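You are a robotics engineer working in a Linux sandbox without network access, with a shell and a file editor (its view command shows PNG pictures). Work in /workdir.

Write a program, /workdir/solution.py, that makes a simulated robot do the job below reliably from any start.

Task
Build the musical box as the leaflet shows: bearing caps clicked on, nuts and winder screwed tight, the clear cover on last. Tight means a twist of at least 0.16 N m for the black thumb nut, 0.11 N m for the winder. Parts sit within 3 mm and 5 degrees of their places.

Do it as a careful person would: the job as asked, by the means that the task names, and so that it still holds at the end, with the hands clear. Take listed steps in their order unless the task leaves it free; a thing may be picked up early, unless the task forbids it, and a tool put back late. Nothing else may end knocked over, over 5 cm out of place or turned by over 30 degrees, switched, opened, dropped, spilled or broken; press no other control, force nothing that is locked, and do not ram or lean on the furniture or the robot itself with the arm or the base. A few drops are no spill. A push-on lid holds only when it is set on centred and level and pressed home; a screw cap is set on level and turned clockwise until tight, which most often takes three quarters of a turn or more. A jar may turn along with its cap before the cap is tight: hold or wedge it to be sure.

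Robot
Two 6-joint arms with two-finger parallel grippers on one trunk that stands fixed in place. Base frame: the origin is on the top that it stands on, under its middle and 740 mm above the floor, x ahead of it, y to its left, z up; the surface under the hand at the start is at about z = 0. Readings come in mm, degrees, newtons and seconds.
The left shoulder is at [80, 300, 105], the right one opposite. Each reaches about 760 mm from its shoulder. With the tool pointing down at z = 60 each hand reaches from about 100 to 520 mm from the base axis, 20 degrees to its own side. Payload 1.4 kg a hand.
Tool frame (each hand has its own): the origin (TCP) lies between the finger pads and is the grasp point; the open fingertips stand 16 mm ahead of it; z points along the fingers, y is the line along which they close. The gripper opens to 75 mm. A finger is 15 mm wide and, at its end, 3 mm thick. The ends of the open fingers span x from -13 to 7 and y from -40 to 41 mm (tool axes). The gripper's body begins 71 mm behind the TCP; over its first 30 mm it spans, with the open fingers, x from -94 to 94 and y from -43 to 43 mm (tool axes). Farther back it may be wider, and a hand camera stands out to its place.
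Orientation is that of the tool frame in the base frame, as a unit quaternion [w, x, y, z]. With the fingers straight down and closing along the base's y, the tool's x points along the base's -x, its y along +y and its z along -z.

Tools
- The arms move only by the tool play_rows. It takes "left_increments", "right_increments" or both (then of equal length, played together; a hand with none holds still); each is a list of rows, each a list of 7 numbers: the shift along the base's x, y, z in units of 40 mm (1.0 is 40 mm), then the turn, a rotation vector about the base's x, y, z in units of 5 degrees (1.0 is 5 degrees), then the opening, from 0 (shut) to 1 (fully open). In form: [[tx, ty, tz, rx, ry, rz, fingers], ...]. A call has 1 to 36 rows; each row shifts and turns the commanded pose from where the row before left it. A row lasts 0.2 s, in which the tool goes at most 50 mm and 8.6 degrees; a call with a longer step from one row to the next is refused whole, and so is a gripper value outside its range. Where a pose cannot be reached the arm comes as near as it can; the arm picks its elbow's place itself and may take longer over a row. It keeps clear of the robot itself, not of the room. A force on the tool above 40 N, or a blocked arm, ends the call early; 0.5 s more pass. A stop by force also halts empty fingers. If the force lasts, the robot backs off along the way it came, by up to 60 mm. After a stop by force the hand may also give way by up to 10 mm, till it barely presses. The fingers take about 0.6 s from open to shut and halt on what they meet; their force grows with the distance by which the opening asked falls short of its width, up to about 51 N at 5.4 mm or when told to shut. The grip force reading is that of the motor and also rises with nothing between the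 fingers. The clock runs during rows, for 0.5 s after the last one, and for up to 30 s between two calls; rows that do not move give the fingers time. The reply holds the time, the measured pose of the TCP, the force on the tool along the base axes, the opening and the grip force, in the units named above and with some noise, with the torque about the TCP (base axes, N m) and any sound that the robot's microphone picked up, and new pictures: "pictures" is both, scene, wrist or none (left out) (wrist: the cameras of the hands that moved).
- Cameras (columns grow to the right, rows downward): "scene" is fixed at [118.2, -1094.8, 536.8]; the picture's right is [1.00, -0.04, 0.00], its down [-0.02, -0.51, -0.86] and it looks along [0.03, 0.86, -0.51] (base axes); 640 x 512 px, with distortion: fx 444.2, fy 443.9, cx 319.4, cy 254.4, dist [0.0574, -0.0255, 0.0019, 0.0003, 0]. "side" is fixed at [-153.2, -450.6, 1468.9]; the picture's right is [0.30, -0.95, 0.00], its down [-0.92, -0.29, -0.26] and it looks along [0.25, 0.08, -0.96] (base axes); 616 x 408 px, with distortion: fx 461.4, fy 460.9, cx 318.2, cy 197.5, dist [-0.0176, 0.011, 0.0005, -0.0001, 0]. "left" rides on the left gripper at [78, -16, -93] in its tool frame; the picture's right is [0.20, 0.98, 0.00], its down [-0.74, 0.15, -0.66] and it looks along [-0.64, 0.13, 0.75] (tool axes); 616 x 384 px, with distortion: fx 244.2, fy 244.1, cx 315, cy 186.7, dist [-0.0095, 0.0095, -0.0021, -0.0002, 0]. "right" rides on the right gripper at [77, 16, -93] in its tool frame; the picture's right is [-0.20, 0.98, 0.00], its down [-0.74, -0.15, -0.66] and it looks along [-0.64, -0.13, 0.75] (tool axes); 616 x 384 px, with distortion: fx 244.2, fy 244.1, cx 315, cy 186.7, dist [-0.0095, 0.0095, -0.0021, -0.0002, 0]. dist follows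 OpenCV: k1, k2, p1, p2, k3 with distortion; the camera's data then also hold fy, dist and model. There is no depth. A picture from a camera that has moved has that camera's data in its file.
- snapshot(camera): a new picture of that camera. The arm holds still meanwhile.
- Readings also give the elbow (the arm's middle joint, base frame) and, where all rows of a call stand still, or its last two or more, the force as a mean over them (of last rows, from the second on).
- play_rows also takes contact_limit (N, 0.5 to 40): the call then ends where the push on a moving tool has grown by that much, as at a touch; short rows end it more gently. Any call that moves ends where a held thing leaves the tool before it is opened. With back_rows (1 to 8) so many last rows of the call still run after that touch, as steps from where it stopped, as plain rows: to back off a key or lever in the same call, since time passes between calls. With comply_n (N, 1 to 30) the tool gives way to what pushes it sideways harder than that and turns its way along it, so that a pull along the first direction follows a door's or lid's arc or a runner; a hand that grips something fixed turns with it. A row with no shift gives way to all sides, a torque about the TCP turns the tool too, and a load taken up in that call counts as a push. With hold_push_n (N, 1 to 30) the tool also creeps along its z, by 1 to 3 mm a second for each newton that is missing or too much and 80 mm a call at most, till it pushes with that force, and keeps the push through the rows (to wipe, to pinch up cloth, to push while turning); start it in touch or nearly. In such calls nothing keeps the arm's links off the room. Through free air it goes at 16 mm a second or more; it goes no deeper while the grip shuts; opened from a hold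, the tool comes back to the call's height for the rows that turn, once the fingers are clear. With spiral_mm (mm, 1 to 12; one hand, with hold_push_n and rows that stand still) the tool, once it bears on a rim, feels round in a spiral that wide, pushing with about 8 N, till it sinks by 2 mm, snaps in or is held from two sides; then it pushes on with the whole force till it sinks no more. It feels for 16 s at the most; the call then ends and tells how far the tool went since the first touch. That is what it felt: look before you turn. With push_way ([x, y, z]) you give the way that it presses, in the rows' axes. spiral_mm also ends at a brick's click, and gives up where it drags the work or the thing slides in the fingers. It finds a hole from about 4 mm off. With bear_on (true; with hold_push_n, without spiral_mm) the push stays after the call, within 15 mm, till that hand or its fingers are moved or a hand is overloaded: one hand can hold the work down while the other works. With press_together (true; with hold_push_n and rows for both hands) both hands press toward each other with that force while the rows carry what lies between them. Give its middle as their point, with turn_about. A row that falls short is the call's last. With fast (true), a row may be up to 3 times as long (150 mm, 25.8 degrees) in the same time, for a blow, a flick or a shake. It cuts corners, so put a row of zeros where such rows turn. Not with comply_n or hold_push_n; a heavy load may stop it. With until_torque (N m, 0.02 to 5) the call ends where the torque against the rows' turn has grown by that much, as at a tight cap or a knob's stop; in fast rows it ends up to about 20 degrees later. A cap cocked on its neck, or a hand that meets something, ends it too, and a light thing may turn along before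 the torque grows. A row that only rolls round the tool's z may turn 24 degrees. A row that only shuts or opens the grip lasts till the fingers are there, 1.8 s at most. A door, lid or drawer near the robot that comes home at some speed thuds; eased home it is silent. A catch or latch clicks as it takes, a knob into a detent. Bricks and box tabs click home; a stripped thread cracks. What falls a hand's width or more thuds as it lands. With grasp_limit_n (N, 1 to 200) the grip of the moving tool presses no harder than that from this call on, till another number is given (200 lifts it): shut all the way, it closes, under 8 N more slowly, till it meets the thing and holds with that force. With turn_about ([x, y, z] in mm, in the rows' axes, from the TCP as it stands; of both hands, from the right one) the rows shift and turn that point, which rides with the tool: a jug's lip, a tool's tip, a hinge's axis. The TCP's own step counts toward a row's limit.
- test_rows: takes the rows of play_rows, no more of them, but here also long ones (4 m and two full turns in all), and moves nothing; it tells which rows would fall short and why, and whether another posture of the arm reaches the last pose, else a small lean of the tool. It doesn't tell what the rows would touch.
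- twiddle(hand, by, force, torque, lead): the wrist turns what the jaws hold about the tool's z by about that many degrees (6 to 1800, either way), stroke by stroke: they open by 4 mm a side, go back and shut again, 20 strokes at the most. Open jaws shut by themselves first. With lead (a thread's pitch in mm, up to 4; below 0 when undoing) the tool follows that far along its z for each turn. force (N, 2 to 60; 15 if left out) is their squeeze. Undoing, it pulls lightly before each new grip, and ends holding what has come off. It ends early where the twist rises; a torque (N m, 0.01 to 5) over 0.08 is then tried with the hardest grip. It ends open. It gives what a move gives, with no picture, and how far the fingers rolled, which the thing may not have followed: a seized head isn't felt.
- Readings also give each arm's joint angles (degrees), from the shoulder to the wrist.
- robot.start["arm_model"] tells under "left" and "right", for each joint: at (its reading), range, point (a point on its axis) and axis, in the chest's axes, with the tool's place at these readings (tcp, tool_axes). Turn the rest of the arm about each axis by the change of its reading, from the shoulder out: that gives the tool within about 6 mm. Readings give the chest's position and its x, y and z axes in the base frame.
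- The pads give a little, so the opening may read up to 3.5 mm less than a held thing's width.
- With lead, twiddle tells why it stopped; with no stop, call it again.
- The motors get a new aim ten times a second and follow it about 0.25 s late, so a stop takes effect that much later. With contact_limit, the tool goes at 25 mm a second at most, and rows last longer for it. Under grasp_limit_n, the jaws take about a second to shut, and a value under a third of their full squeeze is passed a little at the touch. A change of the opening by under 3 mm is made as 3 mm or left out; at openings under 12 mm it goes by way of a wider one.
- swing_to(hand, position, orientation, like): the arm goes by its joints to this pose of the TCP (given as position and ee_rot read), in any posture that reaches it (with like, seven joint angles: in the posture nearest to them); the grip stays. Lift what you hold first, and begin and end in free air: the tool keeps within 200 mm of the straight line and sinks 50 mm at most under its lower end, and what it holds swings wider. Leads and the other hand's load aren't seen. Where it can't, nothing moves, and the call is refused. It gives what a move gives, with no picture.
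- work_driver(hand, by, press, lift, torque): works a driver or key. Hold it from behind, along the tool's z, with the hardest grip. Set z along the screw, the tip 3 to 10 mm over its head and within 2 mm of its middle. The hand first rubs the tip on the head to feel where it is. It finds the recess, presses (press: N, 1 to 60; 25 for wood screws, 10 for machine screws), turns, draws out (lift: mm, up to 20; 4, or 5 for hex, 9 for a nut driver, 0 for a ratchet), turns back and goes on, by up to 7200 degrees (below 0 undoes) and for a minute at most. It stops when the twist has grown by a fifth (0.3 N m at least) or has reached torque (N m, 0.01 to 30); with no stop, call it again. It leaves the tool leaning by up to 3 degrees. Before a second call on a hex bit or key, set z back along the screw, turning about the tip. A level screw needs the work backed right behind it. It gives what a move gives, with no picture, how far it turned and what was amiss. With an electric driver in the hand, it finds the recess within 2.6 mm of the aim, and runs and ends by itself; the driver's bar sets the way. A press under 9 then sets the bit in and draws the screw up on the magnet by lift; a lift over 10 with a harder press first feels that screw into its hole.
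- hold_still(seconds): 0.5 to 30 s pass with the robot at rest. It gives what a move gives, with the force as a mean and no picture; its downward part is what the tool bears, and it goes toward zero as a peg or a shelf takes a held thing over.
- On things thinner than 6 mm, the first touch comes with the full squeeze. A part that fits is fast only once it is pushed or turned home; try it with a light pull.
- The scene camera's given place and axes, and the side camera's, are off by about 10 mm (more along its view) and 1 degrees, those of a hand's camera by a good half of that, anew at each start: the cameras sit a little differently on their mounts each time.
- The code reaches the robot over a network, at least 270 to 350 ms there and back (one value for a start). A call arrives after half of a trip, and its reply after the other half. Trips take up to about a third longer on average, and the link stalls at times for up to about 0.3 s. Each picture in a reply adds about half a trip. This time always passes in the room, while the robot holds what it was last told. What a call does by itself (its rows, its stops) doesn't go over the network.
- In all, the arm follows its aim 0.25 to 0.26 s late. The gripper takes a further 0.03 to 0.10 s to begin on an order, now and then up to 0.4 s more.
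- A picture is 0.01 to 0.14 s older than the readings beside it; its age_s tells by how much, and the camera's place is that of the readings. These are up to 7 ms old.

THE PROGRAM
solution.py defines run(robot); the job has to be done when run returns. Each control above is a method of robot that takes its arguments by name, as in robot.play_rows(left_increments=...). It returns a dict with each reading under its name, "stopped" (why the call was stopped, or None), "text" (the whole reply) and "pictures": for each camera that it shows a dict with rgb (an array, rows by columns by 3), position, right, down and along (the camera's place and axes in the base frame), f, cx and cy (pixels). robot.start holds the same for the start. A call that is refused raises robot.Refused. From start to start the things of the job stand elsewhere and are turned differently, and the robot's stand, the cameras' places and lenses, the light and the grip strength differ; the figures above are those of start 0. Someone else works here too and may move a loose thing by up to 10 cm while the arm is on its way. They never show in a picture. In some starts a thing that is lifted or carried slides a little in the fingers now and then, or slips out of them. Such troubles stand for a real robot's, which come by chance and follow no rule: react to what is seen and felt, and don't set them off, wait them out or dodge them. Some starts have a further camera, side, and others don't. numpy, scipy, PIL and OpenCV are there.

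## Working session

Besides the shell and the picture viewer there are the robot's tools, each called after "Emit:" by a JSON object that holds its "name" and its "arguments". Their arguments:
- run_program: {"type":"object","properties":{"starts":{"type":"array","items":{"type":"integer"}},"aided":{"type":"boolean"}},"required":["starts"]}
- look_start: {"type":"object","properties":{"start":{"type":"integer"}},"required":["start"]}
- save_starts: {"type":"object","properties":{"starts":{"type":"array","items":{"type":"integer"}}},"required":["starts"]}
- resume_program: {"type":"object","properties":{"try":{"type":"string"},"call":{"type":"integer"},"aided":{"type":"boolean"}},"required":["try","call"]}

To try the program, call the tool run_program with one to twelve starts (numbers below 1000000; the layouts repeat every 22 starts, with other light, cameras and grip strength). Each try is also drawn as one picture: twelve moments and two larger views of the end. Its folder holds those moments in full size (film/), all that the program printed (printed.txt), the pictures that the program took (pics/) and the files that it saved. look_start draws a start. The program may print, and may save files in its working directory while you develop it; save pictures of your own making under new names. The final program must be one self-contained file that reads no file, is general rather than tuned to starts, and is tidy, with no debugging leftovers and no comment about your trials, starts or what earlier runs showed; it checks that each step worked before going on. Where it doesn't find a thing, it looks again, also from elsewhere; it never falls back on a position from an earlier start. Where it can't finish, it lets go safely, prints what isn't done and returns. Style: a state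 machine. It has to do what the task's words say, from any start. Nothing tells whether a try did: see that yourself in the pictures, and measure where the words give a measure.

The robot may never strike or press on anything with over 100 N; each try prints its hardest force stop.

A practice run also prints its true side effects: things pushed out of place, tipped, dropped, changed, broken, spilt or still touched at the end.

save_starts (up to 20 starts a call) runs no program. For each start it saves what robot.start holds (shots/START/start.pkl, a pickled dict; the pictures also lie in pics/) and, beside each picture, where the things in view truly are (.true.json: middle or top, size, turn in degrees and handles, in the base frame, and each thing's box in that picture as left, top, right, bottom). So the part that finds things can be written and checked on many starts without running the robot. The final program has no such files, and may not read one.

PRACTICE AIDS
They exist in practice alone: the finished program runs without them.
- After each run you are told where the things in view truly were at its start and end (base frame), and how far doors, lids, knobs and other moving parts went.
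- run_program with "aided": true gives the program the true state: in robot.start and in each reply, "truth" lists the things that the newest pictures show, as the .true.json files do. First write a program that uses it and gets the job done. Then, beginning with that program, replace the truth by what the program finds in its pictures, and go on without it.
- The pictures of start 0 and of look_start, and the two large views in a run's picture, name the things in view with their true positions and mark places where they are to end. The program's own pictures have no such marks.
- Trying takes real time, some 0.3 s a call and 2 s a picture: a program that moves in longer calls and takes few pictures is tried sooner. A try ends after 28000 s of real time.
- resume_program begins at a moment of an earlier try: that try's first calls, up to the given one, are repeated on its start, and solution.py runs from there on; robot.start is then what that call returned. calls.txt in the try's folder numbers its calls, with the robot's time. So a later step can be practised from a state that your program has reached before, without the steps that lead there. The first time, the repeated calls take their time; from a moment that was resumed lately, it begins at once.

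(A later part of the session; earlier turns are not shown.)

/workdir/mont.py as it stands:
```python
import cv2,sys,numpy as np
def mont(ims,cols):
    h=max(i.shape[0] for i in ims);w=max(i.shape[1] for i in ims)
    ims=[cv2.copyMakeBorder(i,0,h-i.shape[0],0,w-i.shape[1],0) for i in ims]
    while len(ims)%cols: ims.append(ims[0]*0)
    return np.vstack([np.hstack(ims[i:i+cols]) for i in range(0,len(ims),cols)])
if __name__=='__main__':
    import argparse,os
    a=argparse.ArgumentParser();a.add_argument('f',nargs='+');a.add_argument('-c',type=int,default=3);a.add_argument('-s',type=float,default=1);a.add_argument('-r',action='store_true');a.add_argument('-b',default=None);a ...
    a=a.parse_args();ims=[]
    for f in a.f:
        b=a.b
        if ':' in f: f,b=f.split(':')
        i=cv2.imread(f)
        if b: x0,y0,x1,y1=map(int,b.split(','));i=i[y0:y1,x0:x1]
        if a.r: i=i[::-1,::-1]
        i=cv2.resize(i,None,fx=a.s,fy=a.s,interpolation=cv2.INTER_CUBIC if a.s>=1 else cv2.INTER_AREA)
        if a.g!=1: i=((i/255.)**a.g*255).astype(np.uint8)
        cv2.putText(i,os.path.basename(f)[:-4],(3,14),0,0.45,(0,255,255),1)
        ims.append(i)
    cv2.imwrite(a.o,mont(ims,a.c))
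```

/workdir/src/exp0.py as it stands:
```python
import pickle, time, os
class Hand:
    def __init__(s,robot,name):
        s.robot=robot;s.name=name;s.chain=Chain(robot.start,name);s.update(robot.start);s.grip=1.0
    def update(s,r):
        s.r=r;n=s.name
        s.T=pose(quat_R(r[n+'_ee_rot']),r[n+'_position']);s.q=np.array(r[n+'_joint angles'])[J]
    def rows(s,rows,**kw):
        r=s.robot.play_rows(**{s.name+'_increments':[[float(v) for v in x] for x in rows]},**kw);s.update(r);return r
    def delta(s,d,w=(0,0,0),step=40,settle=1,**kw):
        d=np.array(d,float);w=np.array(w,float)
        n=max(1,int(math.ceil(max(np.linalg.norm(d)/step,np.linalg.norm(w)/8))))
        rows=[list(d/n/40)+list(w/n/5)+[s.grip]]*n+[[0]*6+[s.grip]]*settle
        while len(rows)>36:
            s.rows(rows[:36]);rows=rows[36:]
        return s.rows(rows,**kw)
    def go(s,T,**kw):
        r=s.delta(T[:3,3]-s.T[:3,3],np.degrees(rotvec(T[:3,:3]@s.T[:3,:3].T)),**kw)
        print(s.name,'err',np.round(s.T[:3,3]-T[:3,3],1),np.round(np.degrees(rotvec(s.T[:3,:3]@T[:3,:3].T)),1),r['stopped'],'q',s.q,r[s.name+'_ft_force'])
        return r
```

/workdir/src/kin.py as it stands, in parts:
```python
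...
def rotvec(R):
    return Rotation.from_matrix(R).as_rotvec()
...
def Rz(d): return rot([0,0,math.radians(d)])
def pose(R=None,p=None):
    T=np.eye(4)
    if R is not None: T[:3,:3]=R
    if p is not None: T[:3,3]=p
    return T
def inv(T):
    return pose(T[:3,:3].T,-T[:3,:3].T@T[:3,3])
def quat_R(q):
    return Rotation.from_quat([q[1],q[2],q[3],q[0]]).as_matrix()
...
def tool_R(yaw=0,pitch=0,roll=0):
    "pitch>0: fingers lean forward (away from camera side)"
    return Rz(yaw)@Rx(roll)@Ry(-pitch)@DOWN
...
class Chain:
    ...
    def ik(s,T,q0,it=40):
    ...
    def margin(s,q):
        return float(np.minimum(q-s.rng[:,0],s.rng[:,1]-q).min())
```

View /workdir/v/a.png

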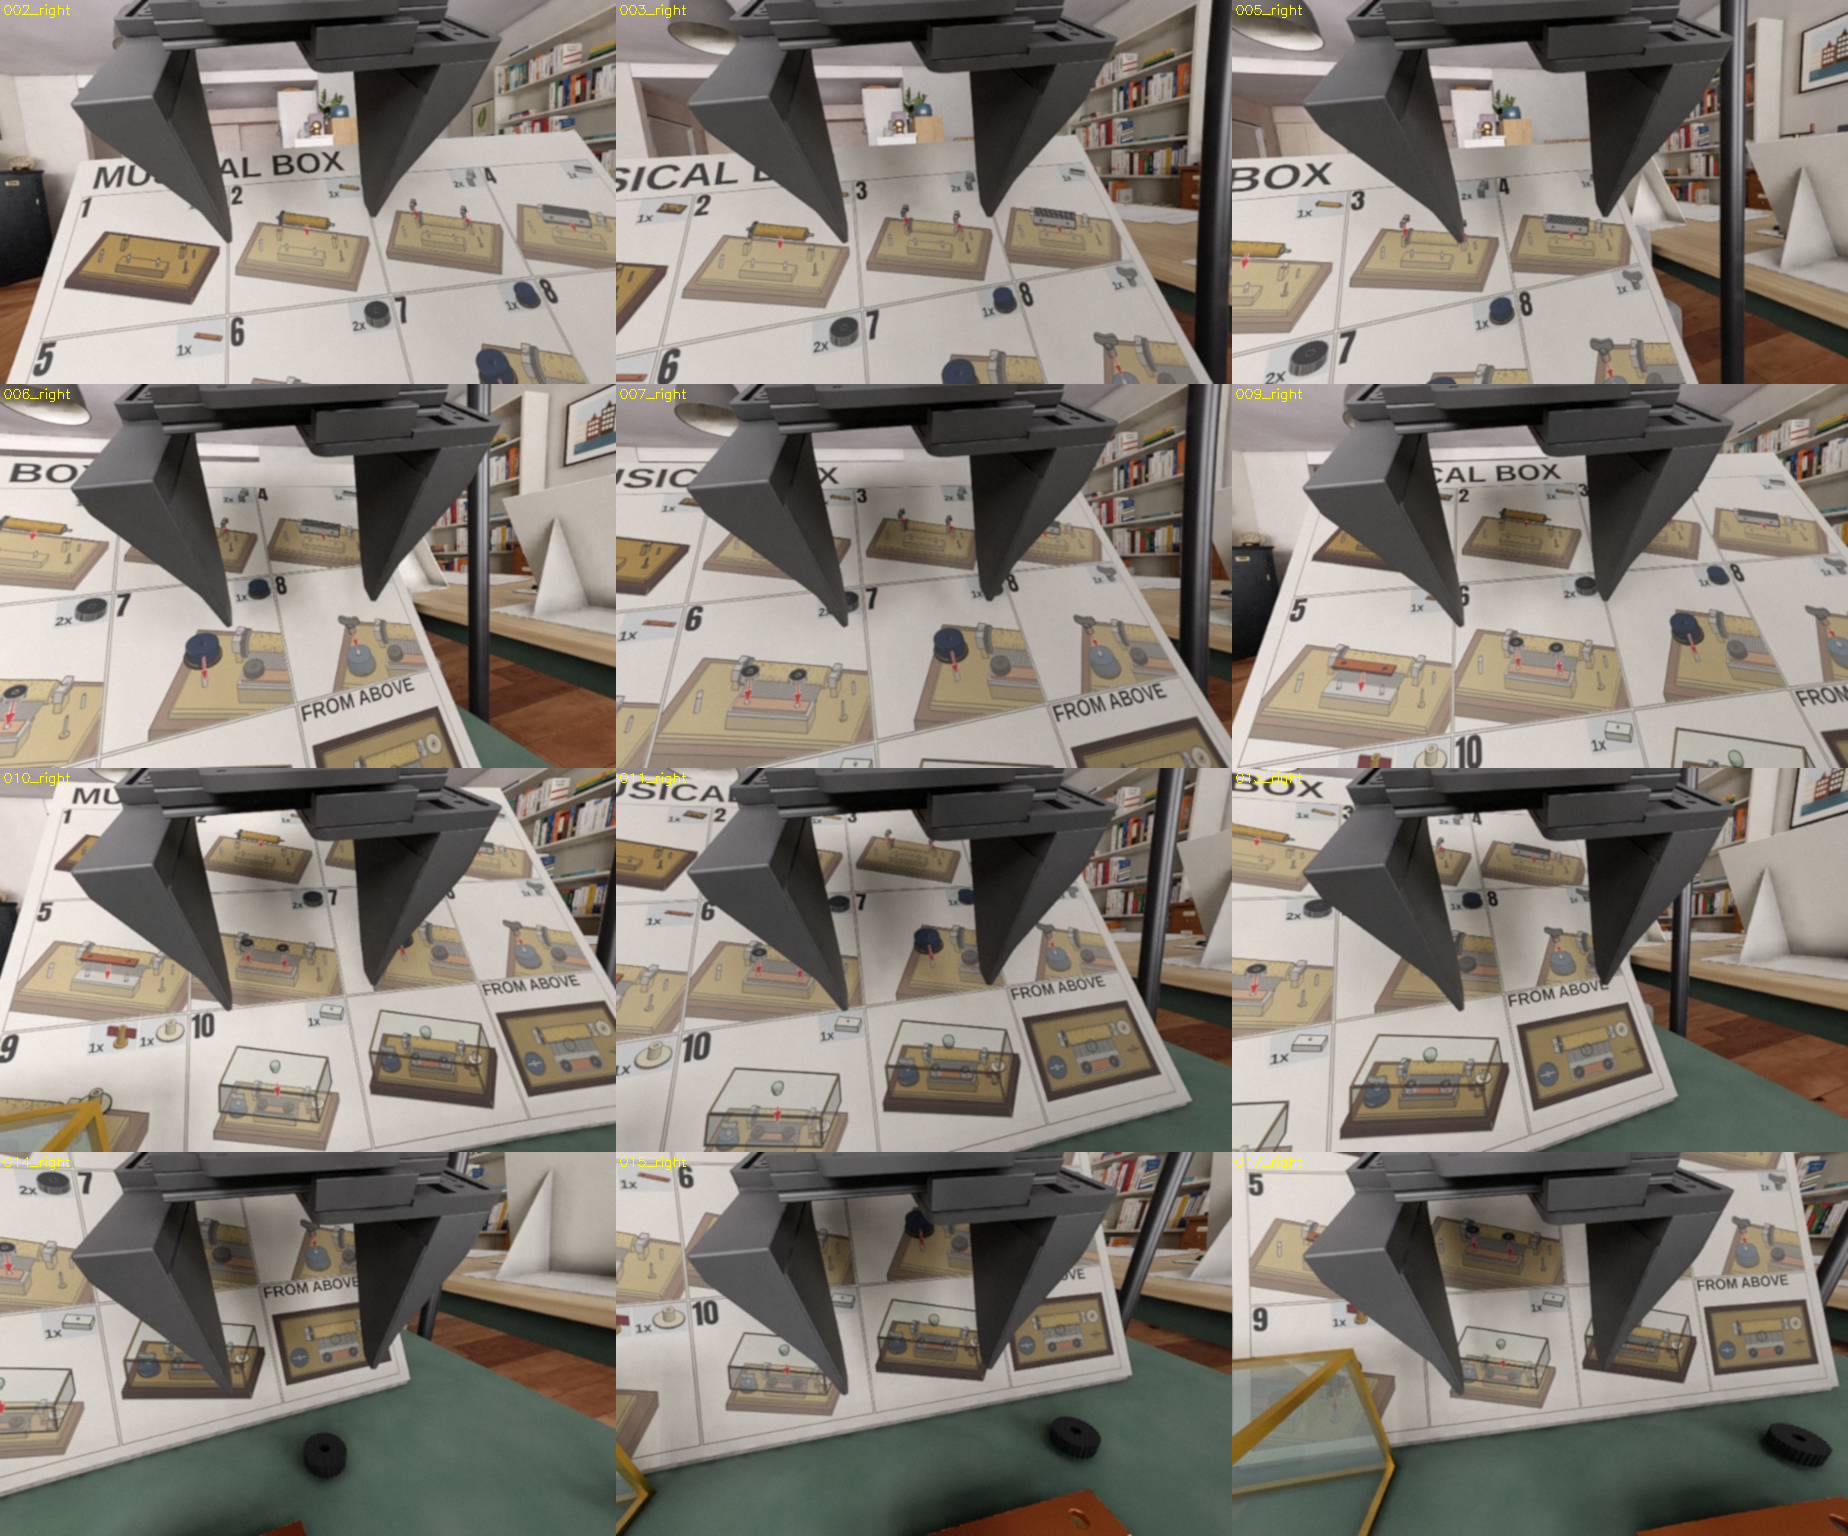

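```bash
cd /workdir; cat >> src/exp0.py <<'E'
    def goto(s,T,**kw):
        if not hasattr(s,'cmd'): s.cmd=s.T.copy()
        q,e=s.chain.ik(T,s.q)
        if e>1 or s.chain.margin(q)<0.5:
            print('unreach',T[:3,3],q.round());return None
        r=s.delta(T[:3,3]-s.cmd[:3,3],np.degrees(rotvec(T[:3,:3]@s.cmd[:3,:3].T)),**kw)
        s.cmd=T.copy()
        e=s.T[:3,3]-T[:3,3]
        if r['stopped'] or np.abs(e).max()>4: print(s.name,'err',np.round(e,1),np.round(np.degrees(rotvec(s.T[:3,:3]@T[:3,:3].T)),1),r['stopped'],'q',s.q,r[s.name+'_ft_force'])
        if 'pictures' in r and r['pictures']:
            s.n=getattr(s,'n',0)+1
            pickle.dump(r,open(f'{s.name}{s.n:03d}.pkl','wb'))
        return r
E
cat src/kin.py src/exp0.py > solution.py; cat >> solution.py <<'E'
def run(robot):
    R=Hand(robot,'right')
    B=np.array([275,-160,0.])
    R.goto(pose(tool_R(0,5),[330,-290,150]))
    for (p,yaw,pit) in (([300,-160,150],20,5),([270,-160,140],0,0),([270,-160,110],0,-10),([290,-160,100],0,20),([300,-110,100],0,20),([290,-210,100],0,20),([270,-230,95],0,0),([270,-90,95],0,0),
        ([275,-100,100],90,0),([275,-160,100],90,0),([275,-210,100],90,10),([275,-170,100],90,25),([275,-60,110],90,25),([275,-130,100],130,0),([270,-220,100],130,0),
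        ([275,-200,100],45,15),([275,-200,100],-45,10),([275,-230,100],-80,0),([275,-160,100],-70,0),([275,-140,105],-60,20),([275,-240,100],-70,20)):
        R.goto(pose(tool_R(yaw,pit),p),pictures='wrist')
    R.goto(pose(tool_R(0,0),[300,-330,120]))
    for t in robot.start['truth']:
        if t['name'] in('pinned cylinder','spring barrel','governor wheel','air brake','bearing cap','winder','steel comb') or (t['name']=='black thumb nut' and t['centre'][0]<200):
            c=np.array(t['centre']);a=math.degrees(math.atan2(c[1]+300,c[0]-60))
            R.goto(pose(tool_R(a,0),[c[0],c[1],110]))
            for dy,pit,ah,z in ((0,0,35,45),(-80,0,35,45),(80,0,35,45),(0,25,20,55)):
                if t['name']=='pinned cylinder': z+=15
                if t['name']=='air brake' and dy==80: continue
                Rm=tool_R(a+dy,pit)
                p=np.array([c[0],c[1],z])+Rz(a+dy)@[ah,0,0]
                R.goto(pose(Rm,p),pictures='wrist'); print(getattr(R,'n',0),t['name'],dy,pit)
            R.goto(pose(tool_R(a,0),[c[0],c[1],110]))
E
```

```text
(no output)
```

Emit:
{"name": "run_program", "arguments": {"starts": [0], "aided": true}}

```text
start 0: the program ran to its end; ended at 197 s after 73 calls; force stops 0; side effects: none; picture: runs/006_start0/film.png
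truly, at the start (base frame, mm): pinned cylinder middle [12.0, -473.0, 15.0], turned -144.0 degrees; steel comb middle [375.0, -400.0, 17.0], turned -90.0 degrees; copper clamp bar middle [436.0, -400.0, 16.0], turned -90.0 degrees; spring barrel middle [143.0, -504.0, 11.0], turned 92.0 degrees; governor wheel middle [359.0, -519.0, 9.0], turned 63.0 degrees; air brake middle [383.0, -308.0, 12.0], turned -179.0 degrees; clear cover middle [442.0, -123.0, 50.0], turned -89.0 degrees; bearing cap middle [300.0, -350.0, 5.0], turned -164.0 degrees; bearing cap middle [303.0, -402.0, 5.0], turned 122.0 degrees; black thumb nut middle [74.0, -601.0, 7.0], turned 31.0 degrees; black thumb nut middle [477.0, -471.0, 7.0], turned 171.0 degrees; winder middle [391.0, -599.0, 6.0], turned -48.0 degrees; front strip middle [403.0, 310.0, 12.0], turned -90.0 degrees; fall board middle [447.0, 310.0, 15.0], turned -90.0 degrees; black piano key middle [358.0, 285.0, 15.0], turned -180.0 degrees; black piano key middle [316.0, 285.0, 15.0], turned -180.0 degrees
truly, at the end (base frame, mm): pinned cylinder middle [12.0, -473.0, 15.0], turned -144.0 degrees; steel comb middle [375.0, -400.0, 17.0], turned -90.0 degrees; copper clamp bar middle [436.0, -400.0, 16.0], turned -90.0 degrees; spring barrel middle [143.0, -504.0, 11.0], turned 92.0 degrees; governor wheel middle [359.0, -519.0, 9.0], turned 63.0 degrees; air brake middle [383.0, -308.0, 12.0], turned -179.0 degrees; clear cover middle [442.0, -123.0, 50.0], turned -89.0 degrees; bearing cap middle [300.0, -350.0, 5.0], turned -164.0 degrees; bearing cap middle [303.0, -402.0, 5.0], turned 122.0 degrees; black thumb nut middle [74.0, -601.0, 7.0], turned 31.0 degrees; black thumb nut middle [477.0, -471.0, 7.0],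 turned 171.0 degrees; winder middle [391.0, -599.0, 6.0], turned -48.0 degrees; front strip middle [403.0, 310.0, 12.0], turned -90.0 degrees; fall board middle [447.0, 310.0, 15.0], turned -90.0 degrees; black piano key middle [358.0, 285.0, 15.0], turned -180.0 degrees; black piano key middle [316.0, 285.0, 15.0], turned -180.0 degrees
] None q [-86.2  -1.3 125.1  56.   87.7  54.6] [-0.1, -0.1, -1.2]
31 spring barrel -80 0
32 spring barrel 80 0
right err [ 4.2 -2.2 -1.8] [1.3 1.8 6.9] None q [-67.  -16.1 135.3  37.7  88.7  -6. ] [0.5, -1.1, -0.5]
33 spring barrel 0 25
right err [ 4.2 -2.  -0.7] [2.1 0.4 6.6] None q [-35.9  36.1  60.9  84.7  88.7  -6.3] [-1.7, 1.0, -0.6]
34 governor wheel 0 0
35 governor wheel -80 0
36 governor wheel 80 0
37 governor wheel 0 25
38 air brake 0 0
39 air brake -80 0
40 air brake 0 25
right err [ 1.9 -4.1 -1. ] [1.5 1.6 6.8] None q [-1.8 23.2 80.6 78.1 88.7 -7.2] [-1.2, 1.1, -1.2]
41 bearing cap 0 0
42 bearing cap -80 0
43 bearing cap 80 0
44 bearing cap 0 25
right err [ 2.4 -4.2 -0.4] [1.9 0.8 6.9] None q [-23.1  10.   97.4  74.1  88.7  -7.1] [-0.8, 0.5, 0.3]
45 bearing cap 0 0
46 bearing cap -80 0
right err [ 4.3 -4.5 -0.6] [-0.3  2.5  6.8] None q [ -7.1   8.6 114.3  59.4  90.8 -71.1] [0.0, 0.3, -0.1]
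47 bearing cap 80 0
right err [ 4.2 -4.4 -1.5] [-0.6  2.4  7.2] None q [-23.2  -5.4 126.7  35.8  88.2  -7.5] [-1.0, 0.2, -0.3]
48 bearing cap 0 25
right err [ 3.9 -4.6 -0.3] [1.9 0.7 6.8] None q [-23.1  10.3  97.1  74.1  88.6  -7.1] [-0.5, 0.6, -0.6]
right err [ 3.7 -4.5 -1.2] [ 1.6 -1.1  7. ] None q [-86.4  18.6  86.8  76.2  88.8  -6.2] [-0.3, -0.6, 0.6]
right err [ 3.5 -4.1 -0.2] [ 1.6 -1.1  7. ] None q [-86.5  28.2  87.9  65.5  88.8  -6.3] [0.3, 0.8, -0.1]
49 black thumb nut 0 0
right err [ 4.2 -4.6 -1.2] [-0.9 -2.2  7. ] None q [-101.    15.7  105.7   58.2   87.7   59.3] [-0.1, -0.7, 0.1]
50 black thumb nut -80 0
right err [ 5.4 -3.7 -0.7] [2.1 1.1 6.5] None q [-72.1  16.2 105.   61.1  90.6 -71.3] [-0.6, -0.8, 0.5]
51 black thumb nut 80 0
right err [ 5.3 -3.8 -1.8] [2.  1.6 7.1] None q [-86.2   2.7 118.8  35.7  88.9  -6. ] [0.5, -0.7, -0.6]
52 black thumb nut 0 25
right err [ 4.6 -2.5 -0.5] [ 1.6 -1.   7. ] None q [-86.3  18.2  87.2  76.2  88.9  -5.8] [0.2, 0.7, 0.1]
unreach [ 391. -599.  110.] [-42.  64.  11. 105.  90.  -0.]
unreach [ 416.9723334  -622.46141295   45.        ] [-42.  61.  32.  86.  90.  -0.]
52 winder 0 0
right err [ 4.7 -3.7 -0.3] [ 0.5 -2.5  7.2] None q [-52.   49.5  52.7  76.8  87.7  62.8] [-0.1, 1.3, -1.3]
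53 winder -80 0
right err [-28.8 -42.7  -1.1] [   2.4   -0.  -111.3] None q [-47.3  60.4  32.3  87.   87.9  26.1] [-1.2, 0.8, -0.1]
54 winder 80 0
right err [-32.  -40.8  -1.9] [ 36.1 -32.9 -99.5] None q [-56.1  23.2 100.8  30.2  82.9  98.4] [1.0, -0.7, -0.6]
55 winder 0 25
unreach [ 391. -599.  110.] [-42.  58.  23.  99.  90.  -0.]
```

```bash
cd /workdir; head -c 1800 runs/006_start0/printed.txt; cat > dump.py <<'E'
import sys,pickle,glob,cv2,os
d=sys.argv[1]
for f in sorted(glob.glob(d+'/*.pkl')):
    r=pickle.load(open(f,'rb'))
    if isinstance(r,dict) and 'pictures' in r:
        for c,p in r['pictures'].items():
            cv2.imwrite(f[:-4]+'.png',p['rgb'][:,:,::-1])
E
python3 dump.py runs/006_start0; cd runs/006_start0; python3 ../../mont.py -r -o ../../v/a.png right00[2-7].png right01[0-5].png
```

```text
22 pinned cylinder 0 0
23 pinned cylinder -80 0
24 pinned cylinder 80 0
25 pinned cylinder 0 25
right err [ 4.2 -0.5 -1.3] [2.1 1.1 6.7] None q [-17.4  25.5  77.3  79.   88.4  -6.6] [-0.7, 1.5, 1.3]
26 steel comb 0 0
27 steel comb -80 0
28 steel comb 80 0
29 steel comb 0 25
right err [ 4.1 -0.8 -1.2] [1.7 1.4 6.7] None q [-17.3  25.5  77.2  79.1  88.8  -6.4] [-0.1, -0.7, 0.4]
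right err [ 4.5 -1.1 -1. ] [ 2.3 -0.6  6.6] None q [-66.7   0.7 107.9  73.3  88.8  -5.5] [0.0, -0.8, 1.6]
30 spring barrel 0 0
right err [ 4.4 -0.4 -1.1] [-0.2 -2.3  7.1] None q [-86.2  -1.3 125.1  56.   87.7  54.6] [-0.1, -0.1, -1.2]
31 spring barrel -80 0
32 spring barrel 80 0
right err [ 4.2 -2.2 -1.8] [1.3 1.8 6.9] None q [-67.  -16.1 135.3  37.7  88.7  -6. ] [0.5, -1.1, -0.5]
33 spring barrel 0 25
right err [ 4.2 -2.  -0.7] [2.1 0.4 6.6] None q [-35.9  36.1  60.9  84.7  88.7  -6.3] [-1.7, 1.0, -0.6]
34 governor wheel 0 0
35 governor wheel -80 0
36 governor wheel 80 0
37 governor wheel 0 25
38 air brake 0 0
39 air brake -80 0
40 air brake 0 25
right err [ 1.9 -4.1 -1. ] [1.5 1.6 6.8] None q [-1.8 23.2 80.6 78.1 88.7 -7.2] [-1.2, 1.1, -1.2]
41 bearing cap 0 0
42 bearing cap -80 0
43 bearing cap 80 0
44 bearing cap 0 25
right err [ 2.4 -4.2 -0.4] [1.9 0.8 6.9] None q [-23.1  10.   97.4  74.1  88.7  -7.1] [-0.8, 0.5, 0.3]
45 bearing cap 0 0
46 bearing cap -80 0
right err [ 4.3 -4.5 -0.6] [-0.3  2.5  6.8] None q [ -7.1   8.6 114.3  59.4  90.8 -71.1] [0.0, 0.3, -0.1]
47 bearing cap 80 0
right err [ 4.2 -4.4 -1.5] [-0.6  2.4  7.2] None q [-23.2  -5.4 126.7  35.8  88.2  -7.5] [-1.0, 0.2, -0.3]
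48 bearing cap 0 25
right err [ 3.9 -4.6 -0.3] [1.9 0.7 6.8] None q [-23.1  10.3  97.1  74.1  88.6  -7.1] [-0.5, 0.6, -0.6]
right err [ 3.7 -4.5 -1.2] [ 1.6 -1.1  7. ] None q [-86.4  18.6  86.8  76.2  88.8  -6.2
```

View /workdir/v/a.png

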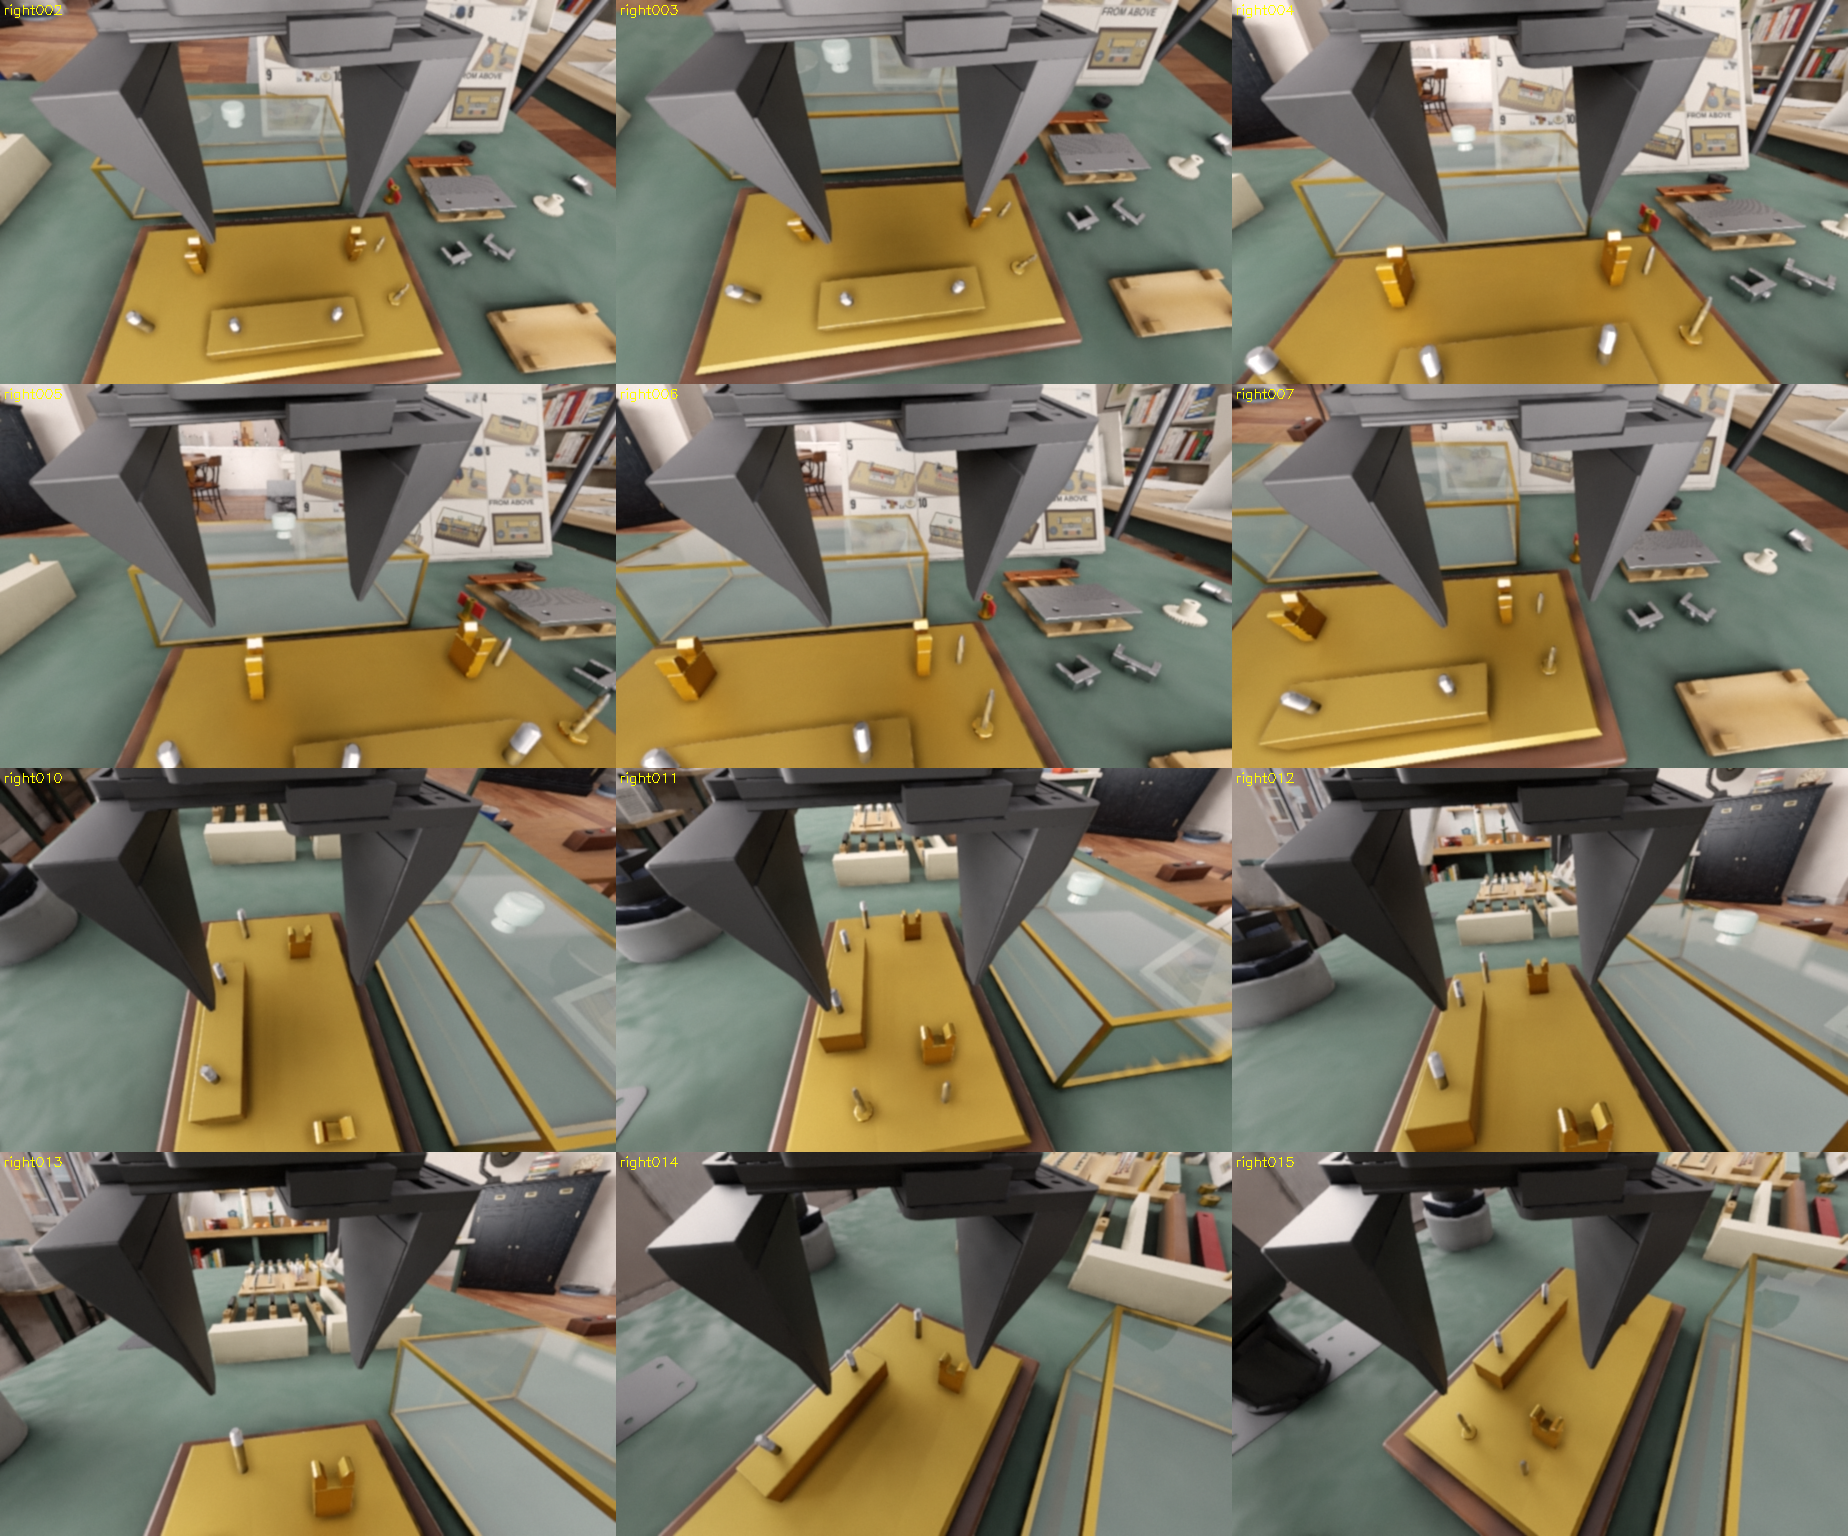

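```bash
cd /workdir; cat > src/cam.py <<'E'
class View:
    def __init__(s,p):
        s.rgb=p['rgb'];s.f=p['f'];s.fy=p.get('fy',p['f']);s.cx=p['cx'];s.cy=p['cy'];s.dist=np.array(p.get('dist',[0]*5),float)
        R=np.array([p['right'],p['down'],p['along']],float).T
        u,_,vt=np.linalg.svd(R)
        s.T=pose(u@vt,p['position'])
        s.K=np.array([[s.f,0,s.cx],[0,s.fy,s.cy],[0,0,1]])
    def pc(s,P):
        x=P[...,0]/P[...,2];y=P[...,1]/P[...,2];k1,k2,p1,p2,k3=s.dist
        r=x*x+y*y;g=1+r*(k1+r*(k2+r*k3))
        return np.stack([s.f*(x*g+2*p1*x*y+p2*(r+2*x*x))+s.cx,s.fy*(y*g+p1*(r+2*y*y)+2*p2*x*y)+s.cy],-1)
    def proj(s,P,T=None):
        T=s.T if T is None else T
        return s.pc((np.asarray(P,float)-T[:3,3])@T[:3,:3])
    def ray(s,uv):
        n=cv2.undistortPoints(np.asarray(uv,float).reshape(-1,1,2),s.K,s.dist).reshape(-1,2)
        return np.c_[n,np.ones(len(n))]
E
cat > t2.py <<'E'
exec(open('src/kin.py').read());exec(open('src/cam.py').read())
import pickle
from mont import mont
T={22:[12,-473,15],26:[375,-400,17],30:[143,-504,11],34:[359,-519,9],38:[383,-308,12],41:[300,-350,5],45:[303,-402,5],49:[74,-601,7],53:[391,-599,6]}
ims=[]
for n in range(30,56):
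    k=max(k for k in T if k<=n)
    r=pickle.load(open(f'runs/006_start0/right{n:03d}.pkl','rb'))
    v=View(r['pictures']['right']);u=v.proj(T[k]).astype(int)
    im=cv2.getRectSubPix(v.rgb[:,:,::-1].copy(),(130,130),(float(u[0]),float(u[1])))[::-1,::-1]
    im=cv2.resize(im,None,fx=2.2,fy=2.2,interpolation=cv2.INTER_CUBIC)
    im=((im/255.)**0.75*255).astype(np.uint8)
    cv2.putText(im,str(n),(3,14),0,0.5,(0,255,255),1);ims.append(im)
cv2.imwrite('v/a.png',mont(ims,7))
E
python3 t2.py; cd runs/006_start0; python3 ../../mont.py -r -o ../../v/b.png right02[2-7].png
```

```text
(no output)
```

View /workdir/v/a.png

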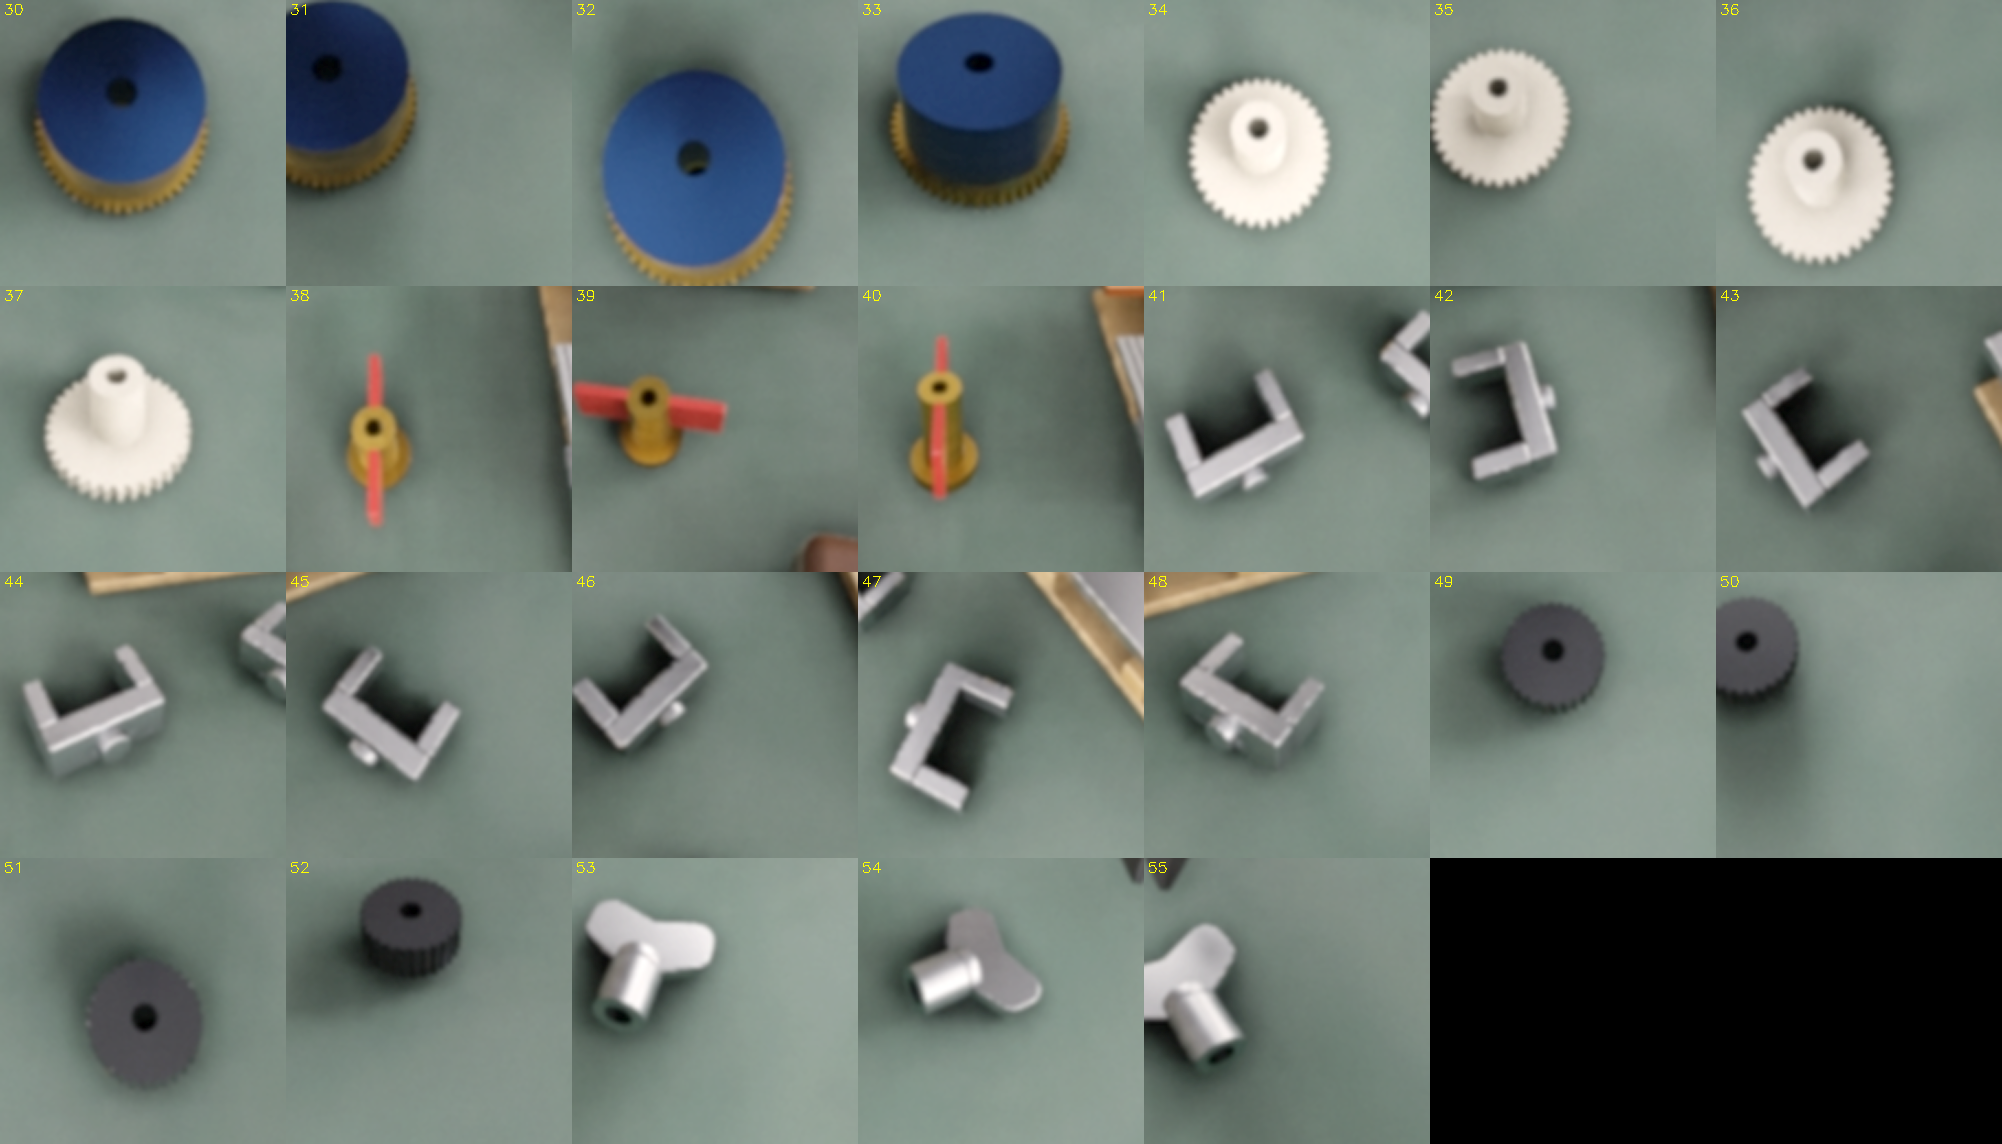

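View /workdir/v/b.png

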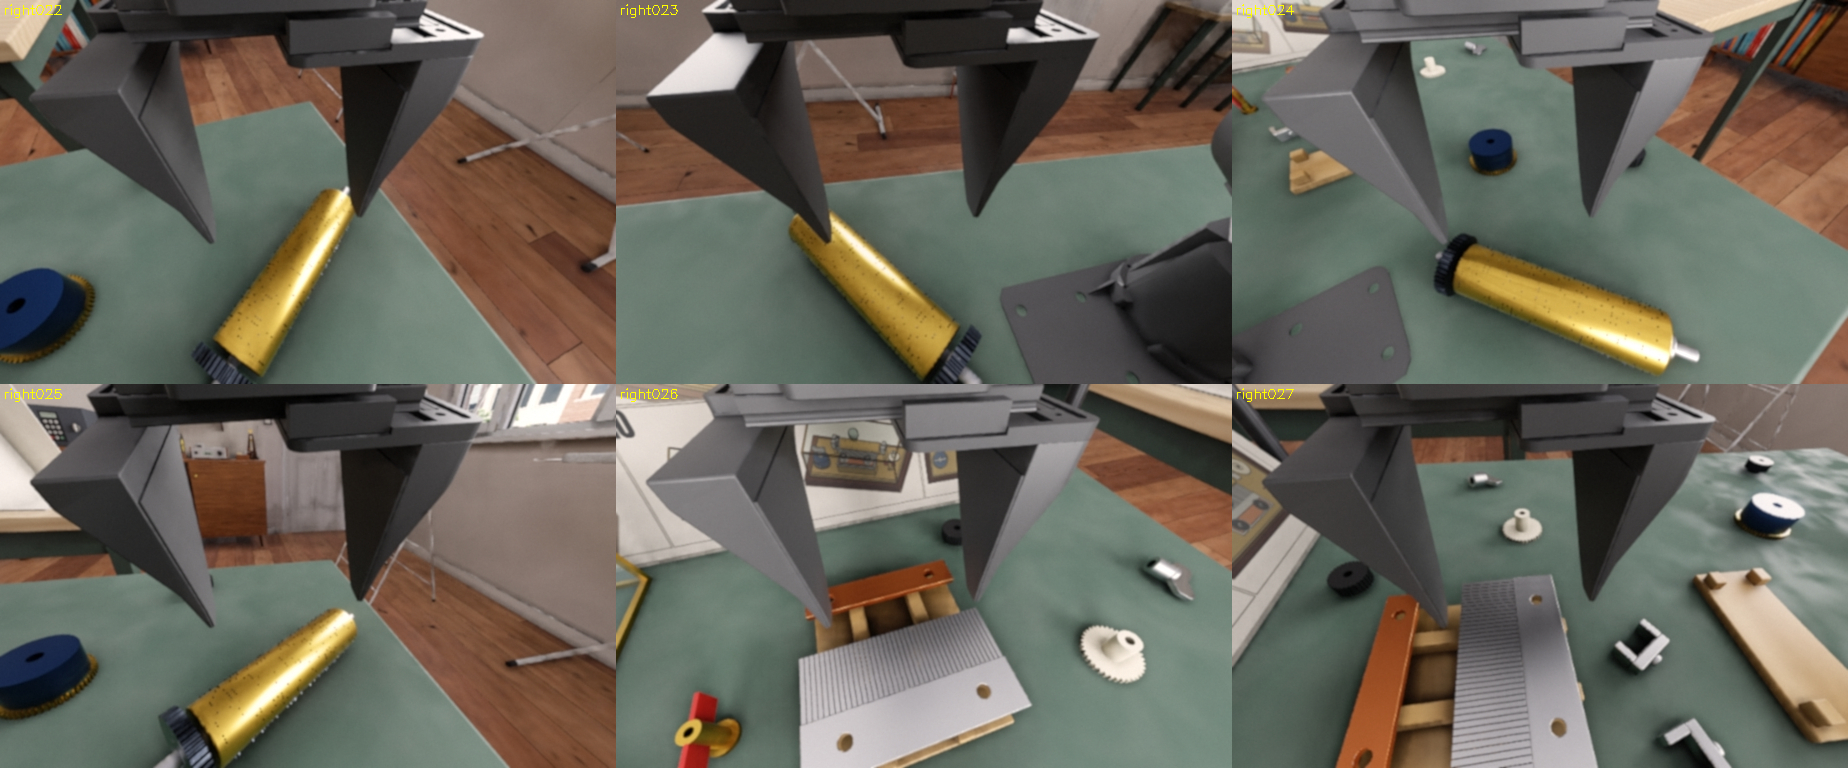

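```bash
cd /workdir; ls -l --time-style=full-iso runs/006_start0/{right001.pkl,right055.pkl,solution.py,film.png} | cut -c 30-; cat > t3.py <<'E'
exec(open('src/kin.py').read());exec(open('src/cam.py').read())
import pickle
from mont import mont
np.set_printoptions(precision=2,suppress=True,linewidth=200)
ims=[]
for s in range(40):
    d=pickle.load(open(f'shots/{s}/start.pkl','rb'))
    for h in('right','left'):
        v=View(d['pictures'][h]);T=pose(quat_R(d[h+'_ee_rot']),d[h+'_position'])
        X=inv(T)@v.T
        if s<8: print(s,h,X[:3,3],np.degrees(rotvec(X[:3,:3])),v.f,v.fy,v.cx,v.cy,v.dist*100,v.rgb.shape,d[h+'_finger_gap'])
        if s<6: ims.append(v.rgb[::-1,::-1,::-1])
cv2.imwrite('v/a.png',mont(ims,4))
E
python3 t3.py
```

```text
622 1970-01-01 00:00:00.000000000 +0000 runs/006_start0/film.png
137 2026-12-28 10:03:31.816753874 +0000 runs/006_start0/right001.pkl
132 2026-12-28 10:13:27.886373584 +0000 runs/006_start0/right055.pkl
623 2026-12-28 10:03:21.058782315 +0000 runs/006_start0/solution.py
0 right [ 77.58  16.36 -92.53] [-29.42 -36.06  96.91] 244.2 244.1 315.0 186.7 [-0.95  0.95 -0.21 -0.02  0.  ] (384, 616, 3) 74.9
0 left [ 77.19 -16.48 -93.68] [-34.3  -27.81  74.83] 244.2 244.1 315.0 186.7 [-0.95  0.95 -0.21 -0.02  0.  ] (384, 616, 3) 74.9
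1 right [ 77.25  16.32 -93.19] [-29.5  -36.32  96.72] 244.2 244.1 315.0 186.7 [-0.95  0.95 -0.21 -0.02  0.  ] (384, 616, 3) 74.9
1 left [ 78.06 -15.92 -93.25] [-34.34 -28.05  74.67] 244.2 244.1 315.0 186.7 [-0.95  0.95 -0.21 -0.02  0.  ] (384, 616, 3) 74.9
2 right [ 77.63  15.31 -92.44] [-29.46 -36.25  96.67] 244.2 244.1 315.0 186.7 [-0.95  0.95 -0.21 -0.02  0.  ] (384, 616, 3) 75.1
2 left [ 77.94 -15.43 -93.73] [-34.35 -27.98  74.62] 244.2 244.1 315.0 186.7 [-0.95  0.95 -0.21 -0.02  0.  ] (384, 616, 3) 75.1
3 right [ 77.86  16.13 -92.58] [-29.4  -36.24  96.75] 244.2 244.1 315.0 186.7 [-0.95  0.95 -0.21 -0.02  0.  ] (384, 616, 3) 74.9
3 left [ 76.84 -15.53 -93.52] [-34.4  -27.98  74.59] 244.2 244.1 315.0 186.7 [-0.95  0.95 -0.21 -0.02  0.  ] (384, 616, 3) 74.9
4 right [ 77.26  16.21 -92.45] [-29.25 -36.29  96.77] 244.2 244.1 315.0 186.7 [-0.95  0.95 -0.21 -0.02  0.  ] (384, 616, 3) 75.1
4 left [ 77.77 -16.92 -93.5 ] [-34.25 -27.97  74.76] 244.2 244.1 315.0 186.7 [-0.95  0.95 -0.21 -0.02  0.  ] (384, 616, 3) 75.1
5 right [ 77.5   15.4  -92.62] [-29.52 -36.31  96.72] 244.2 244.1 315.0 186.7 [-0.95  0.95 -0.21 -0.02  0.  ] (384, 616, 3) 75.0
5 left [ 77.43 -15.42 -93.54] [-34.38 -28.06  74.61] 244.2 244.1 315.0 186.7 [-0.95  0.95 -0.21 -0.02  0.  ] (384, 616, 3) 75.0
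6 right [ 77.76  15.41 -92.65] [-29.49 -36.3   96.76] 244.2 244.1 315.0 186.7 [-0.95  0.95 -0.21 -0.02  0.  ] (384, 616, 3) 75.0
6 left [ 76.9  -15.43 -93.36] [-34.33 -28.07  74.71] 244.2 244.1 315.0 186.7 [-0.95  0.95 -0.21 -0.02  0.  ] (384, 616, 3) 75.0
7 right [ 77.16  15.77 -92.98] [-29.45 -36.23  96.8 ] 244.2 244.1 315.0 186.7 [-0.95  0.95 -0.21 -0.02  0.  ] (384, 616, 3) 75.0
7 left [ 77.96 -15.82 -93.95] [-34.3  -27.93  74.68] 244.2 244.1 315.0 186.7 [-0.95  0.95 -0.21 -0.02  0.  ] (384, 616, 3) 75.0
```

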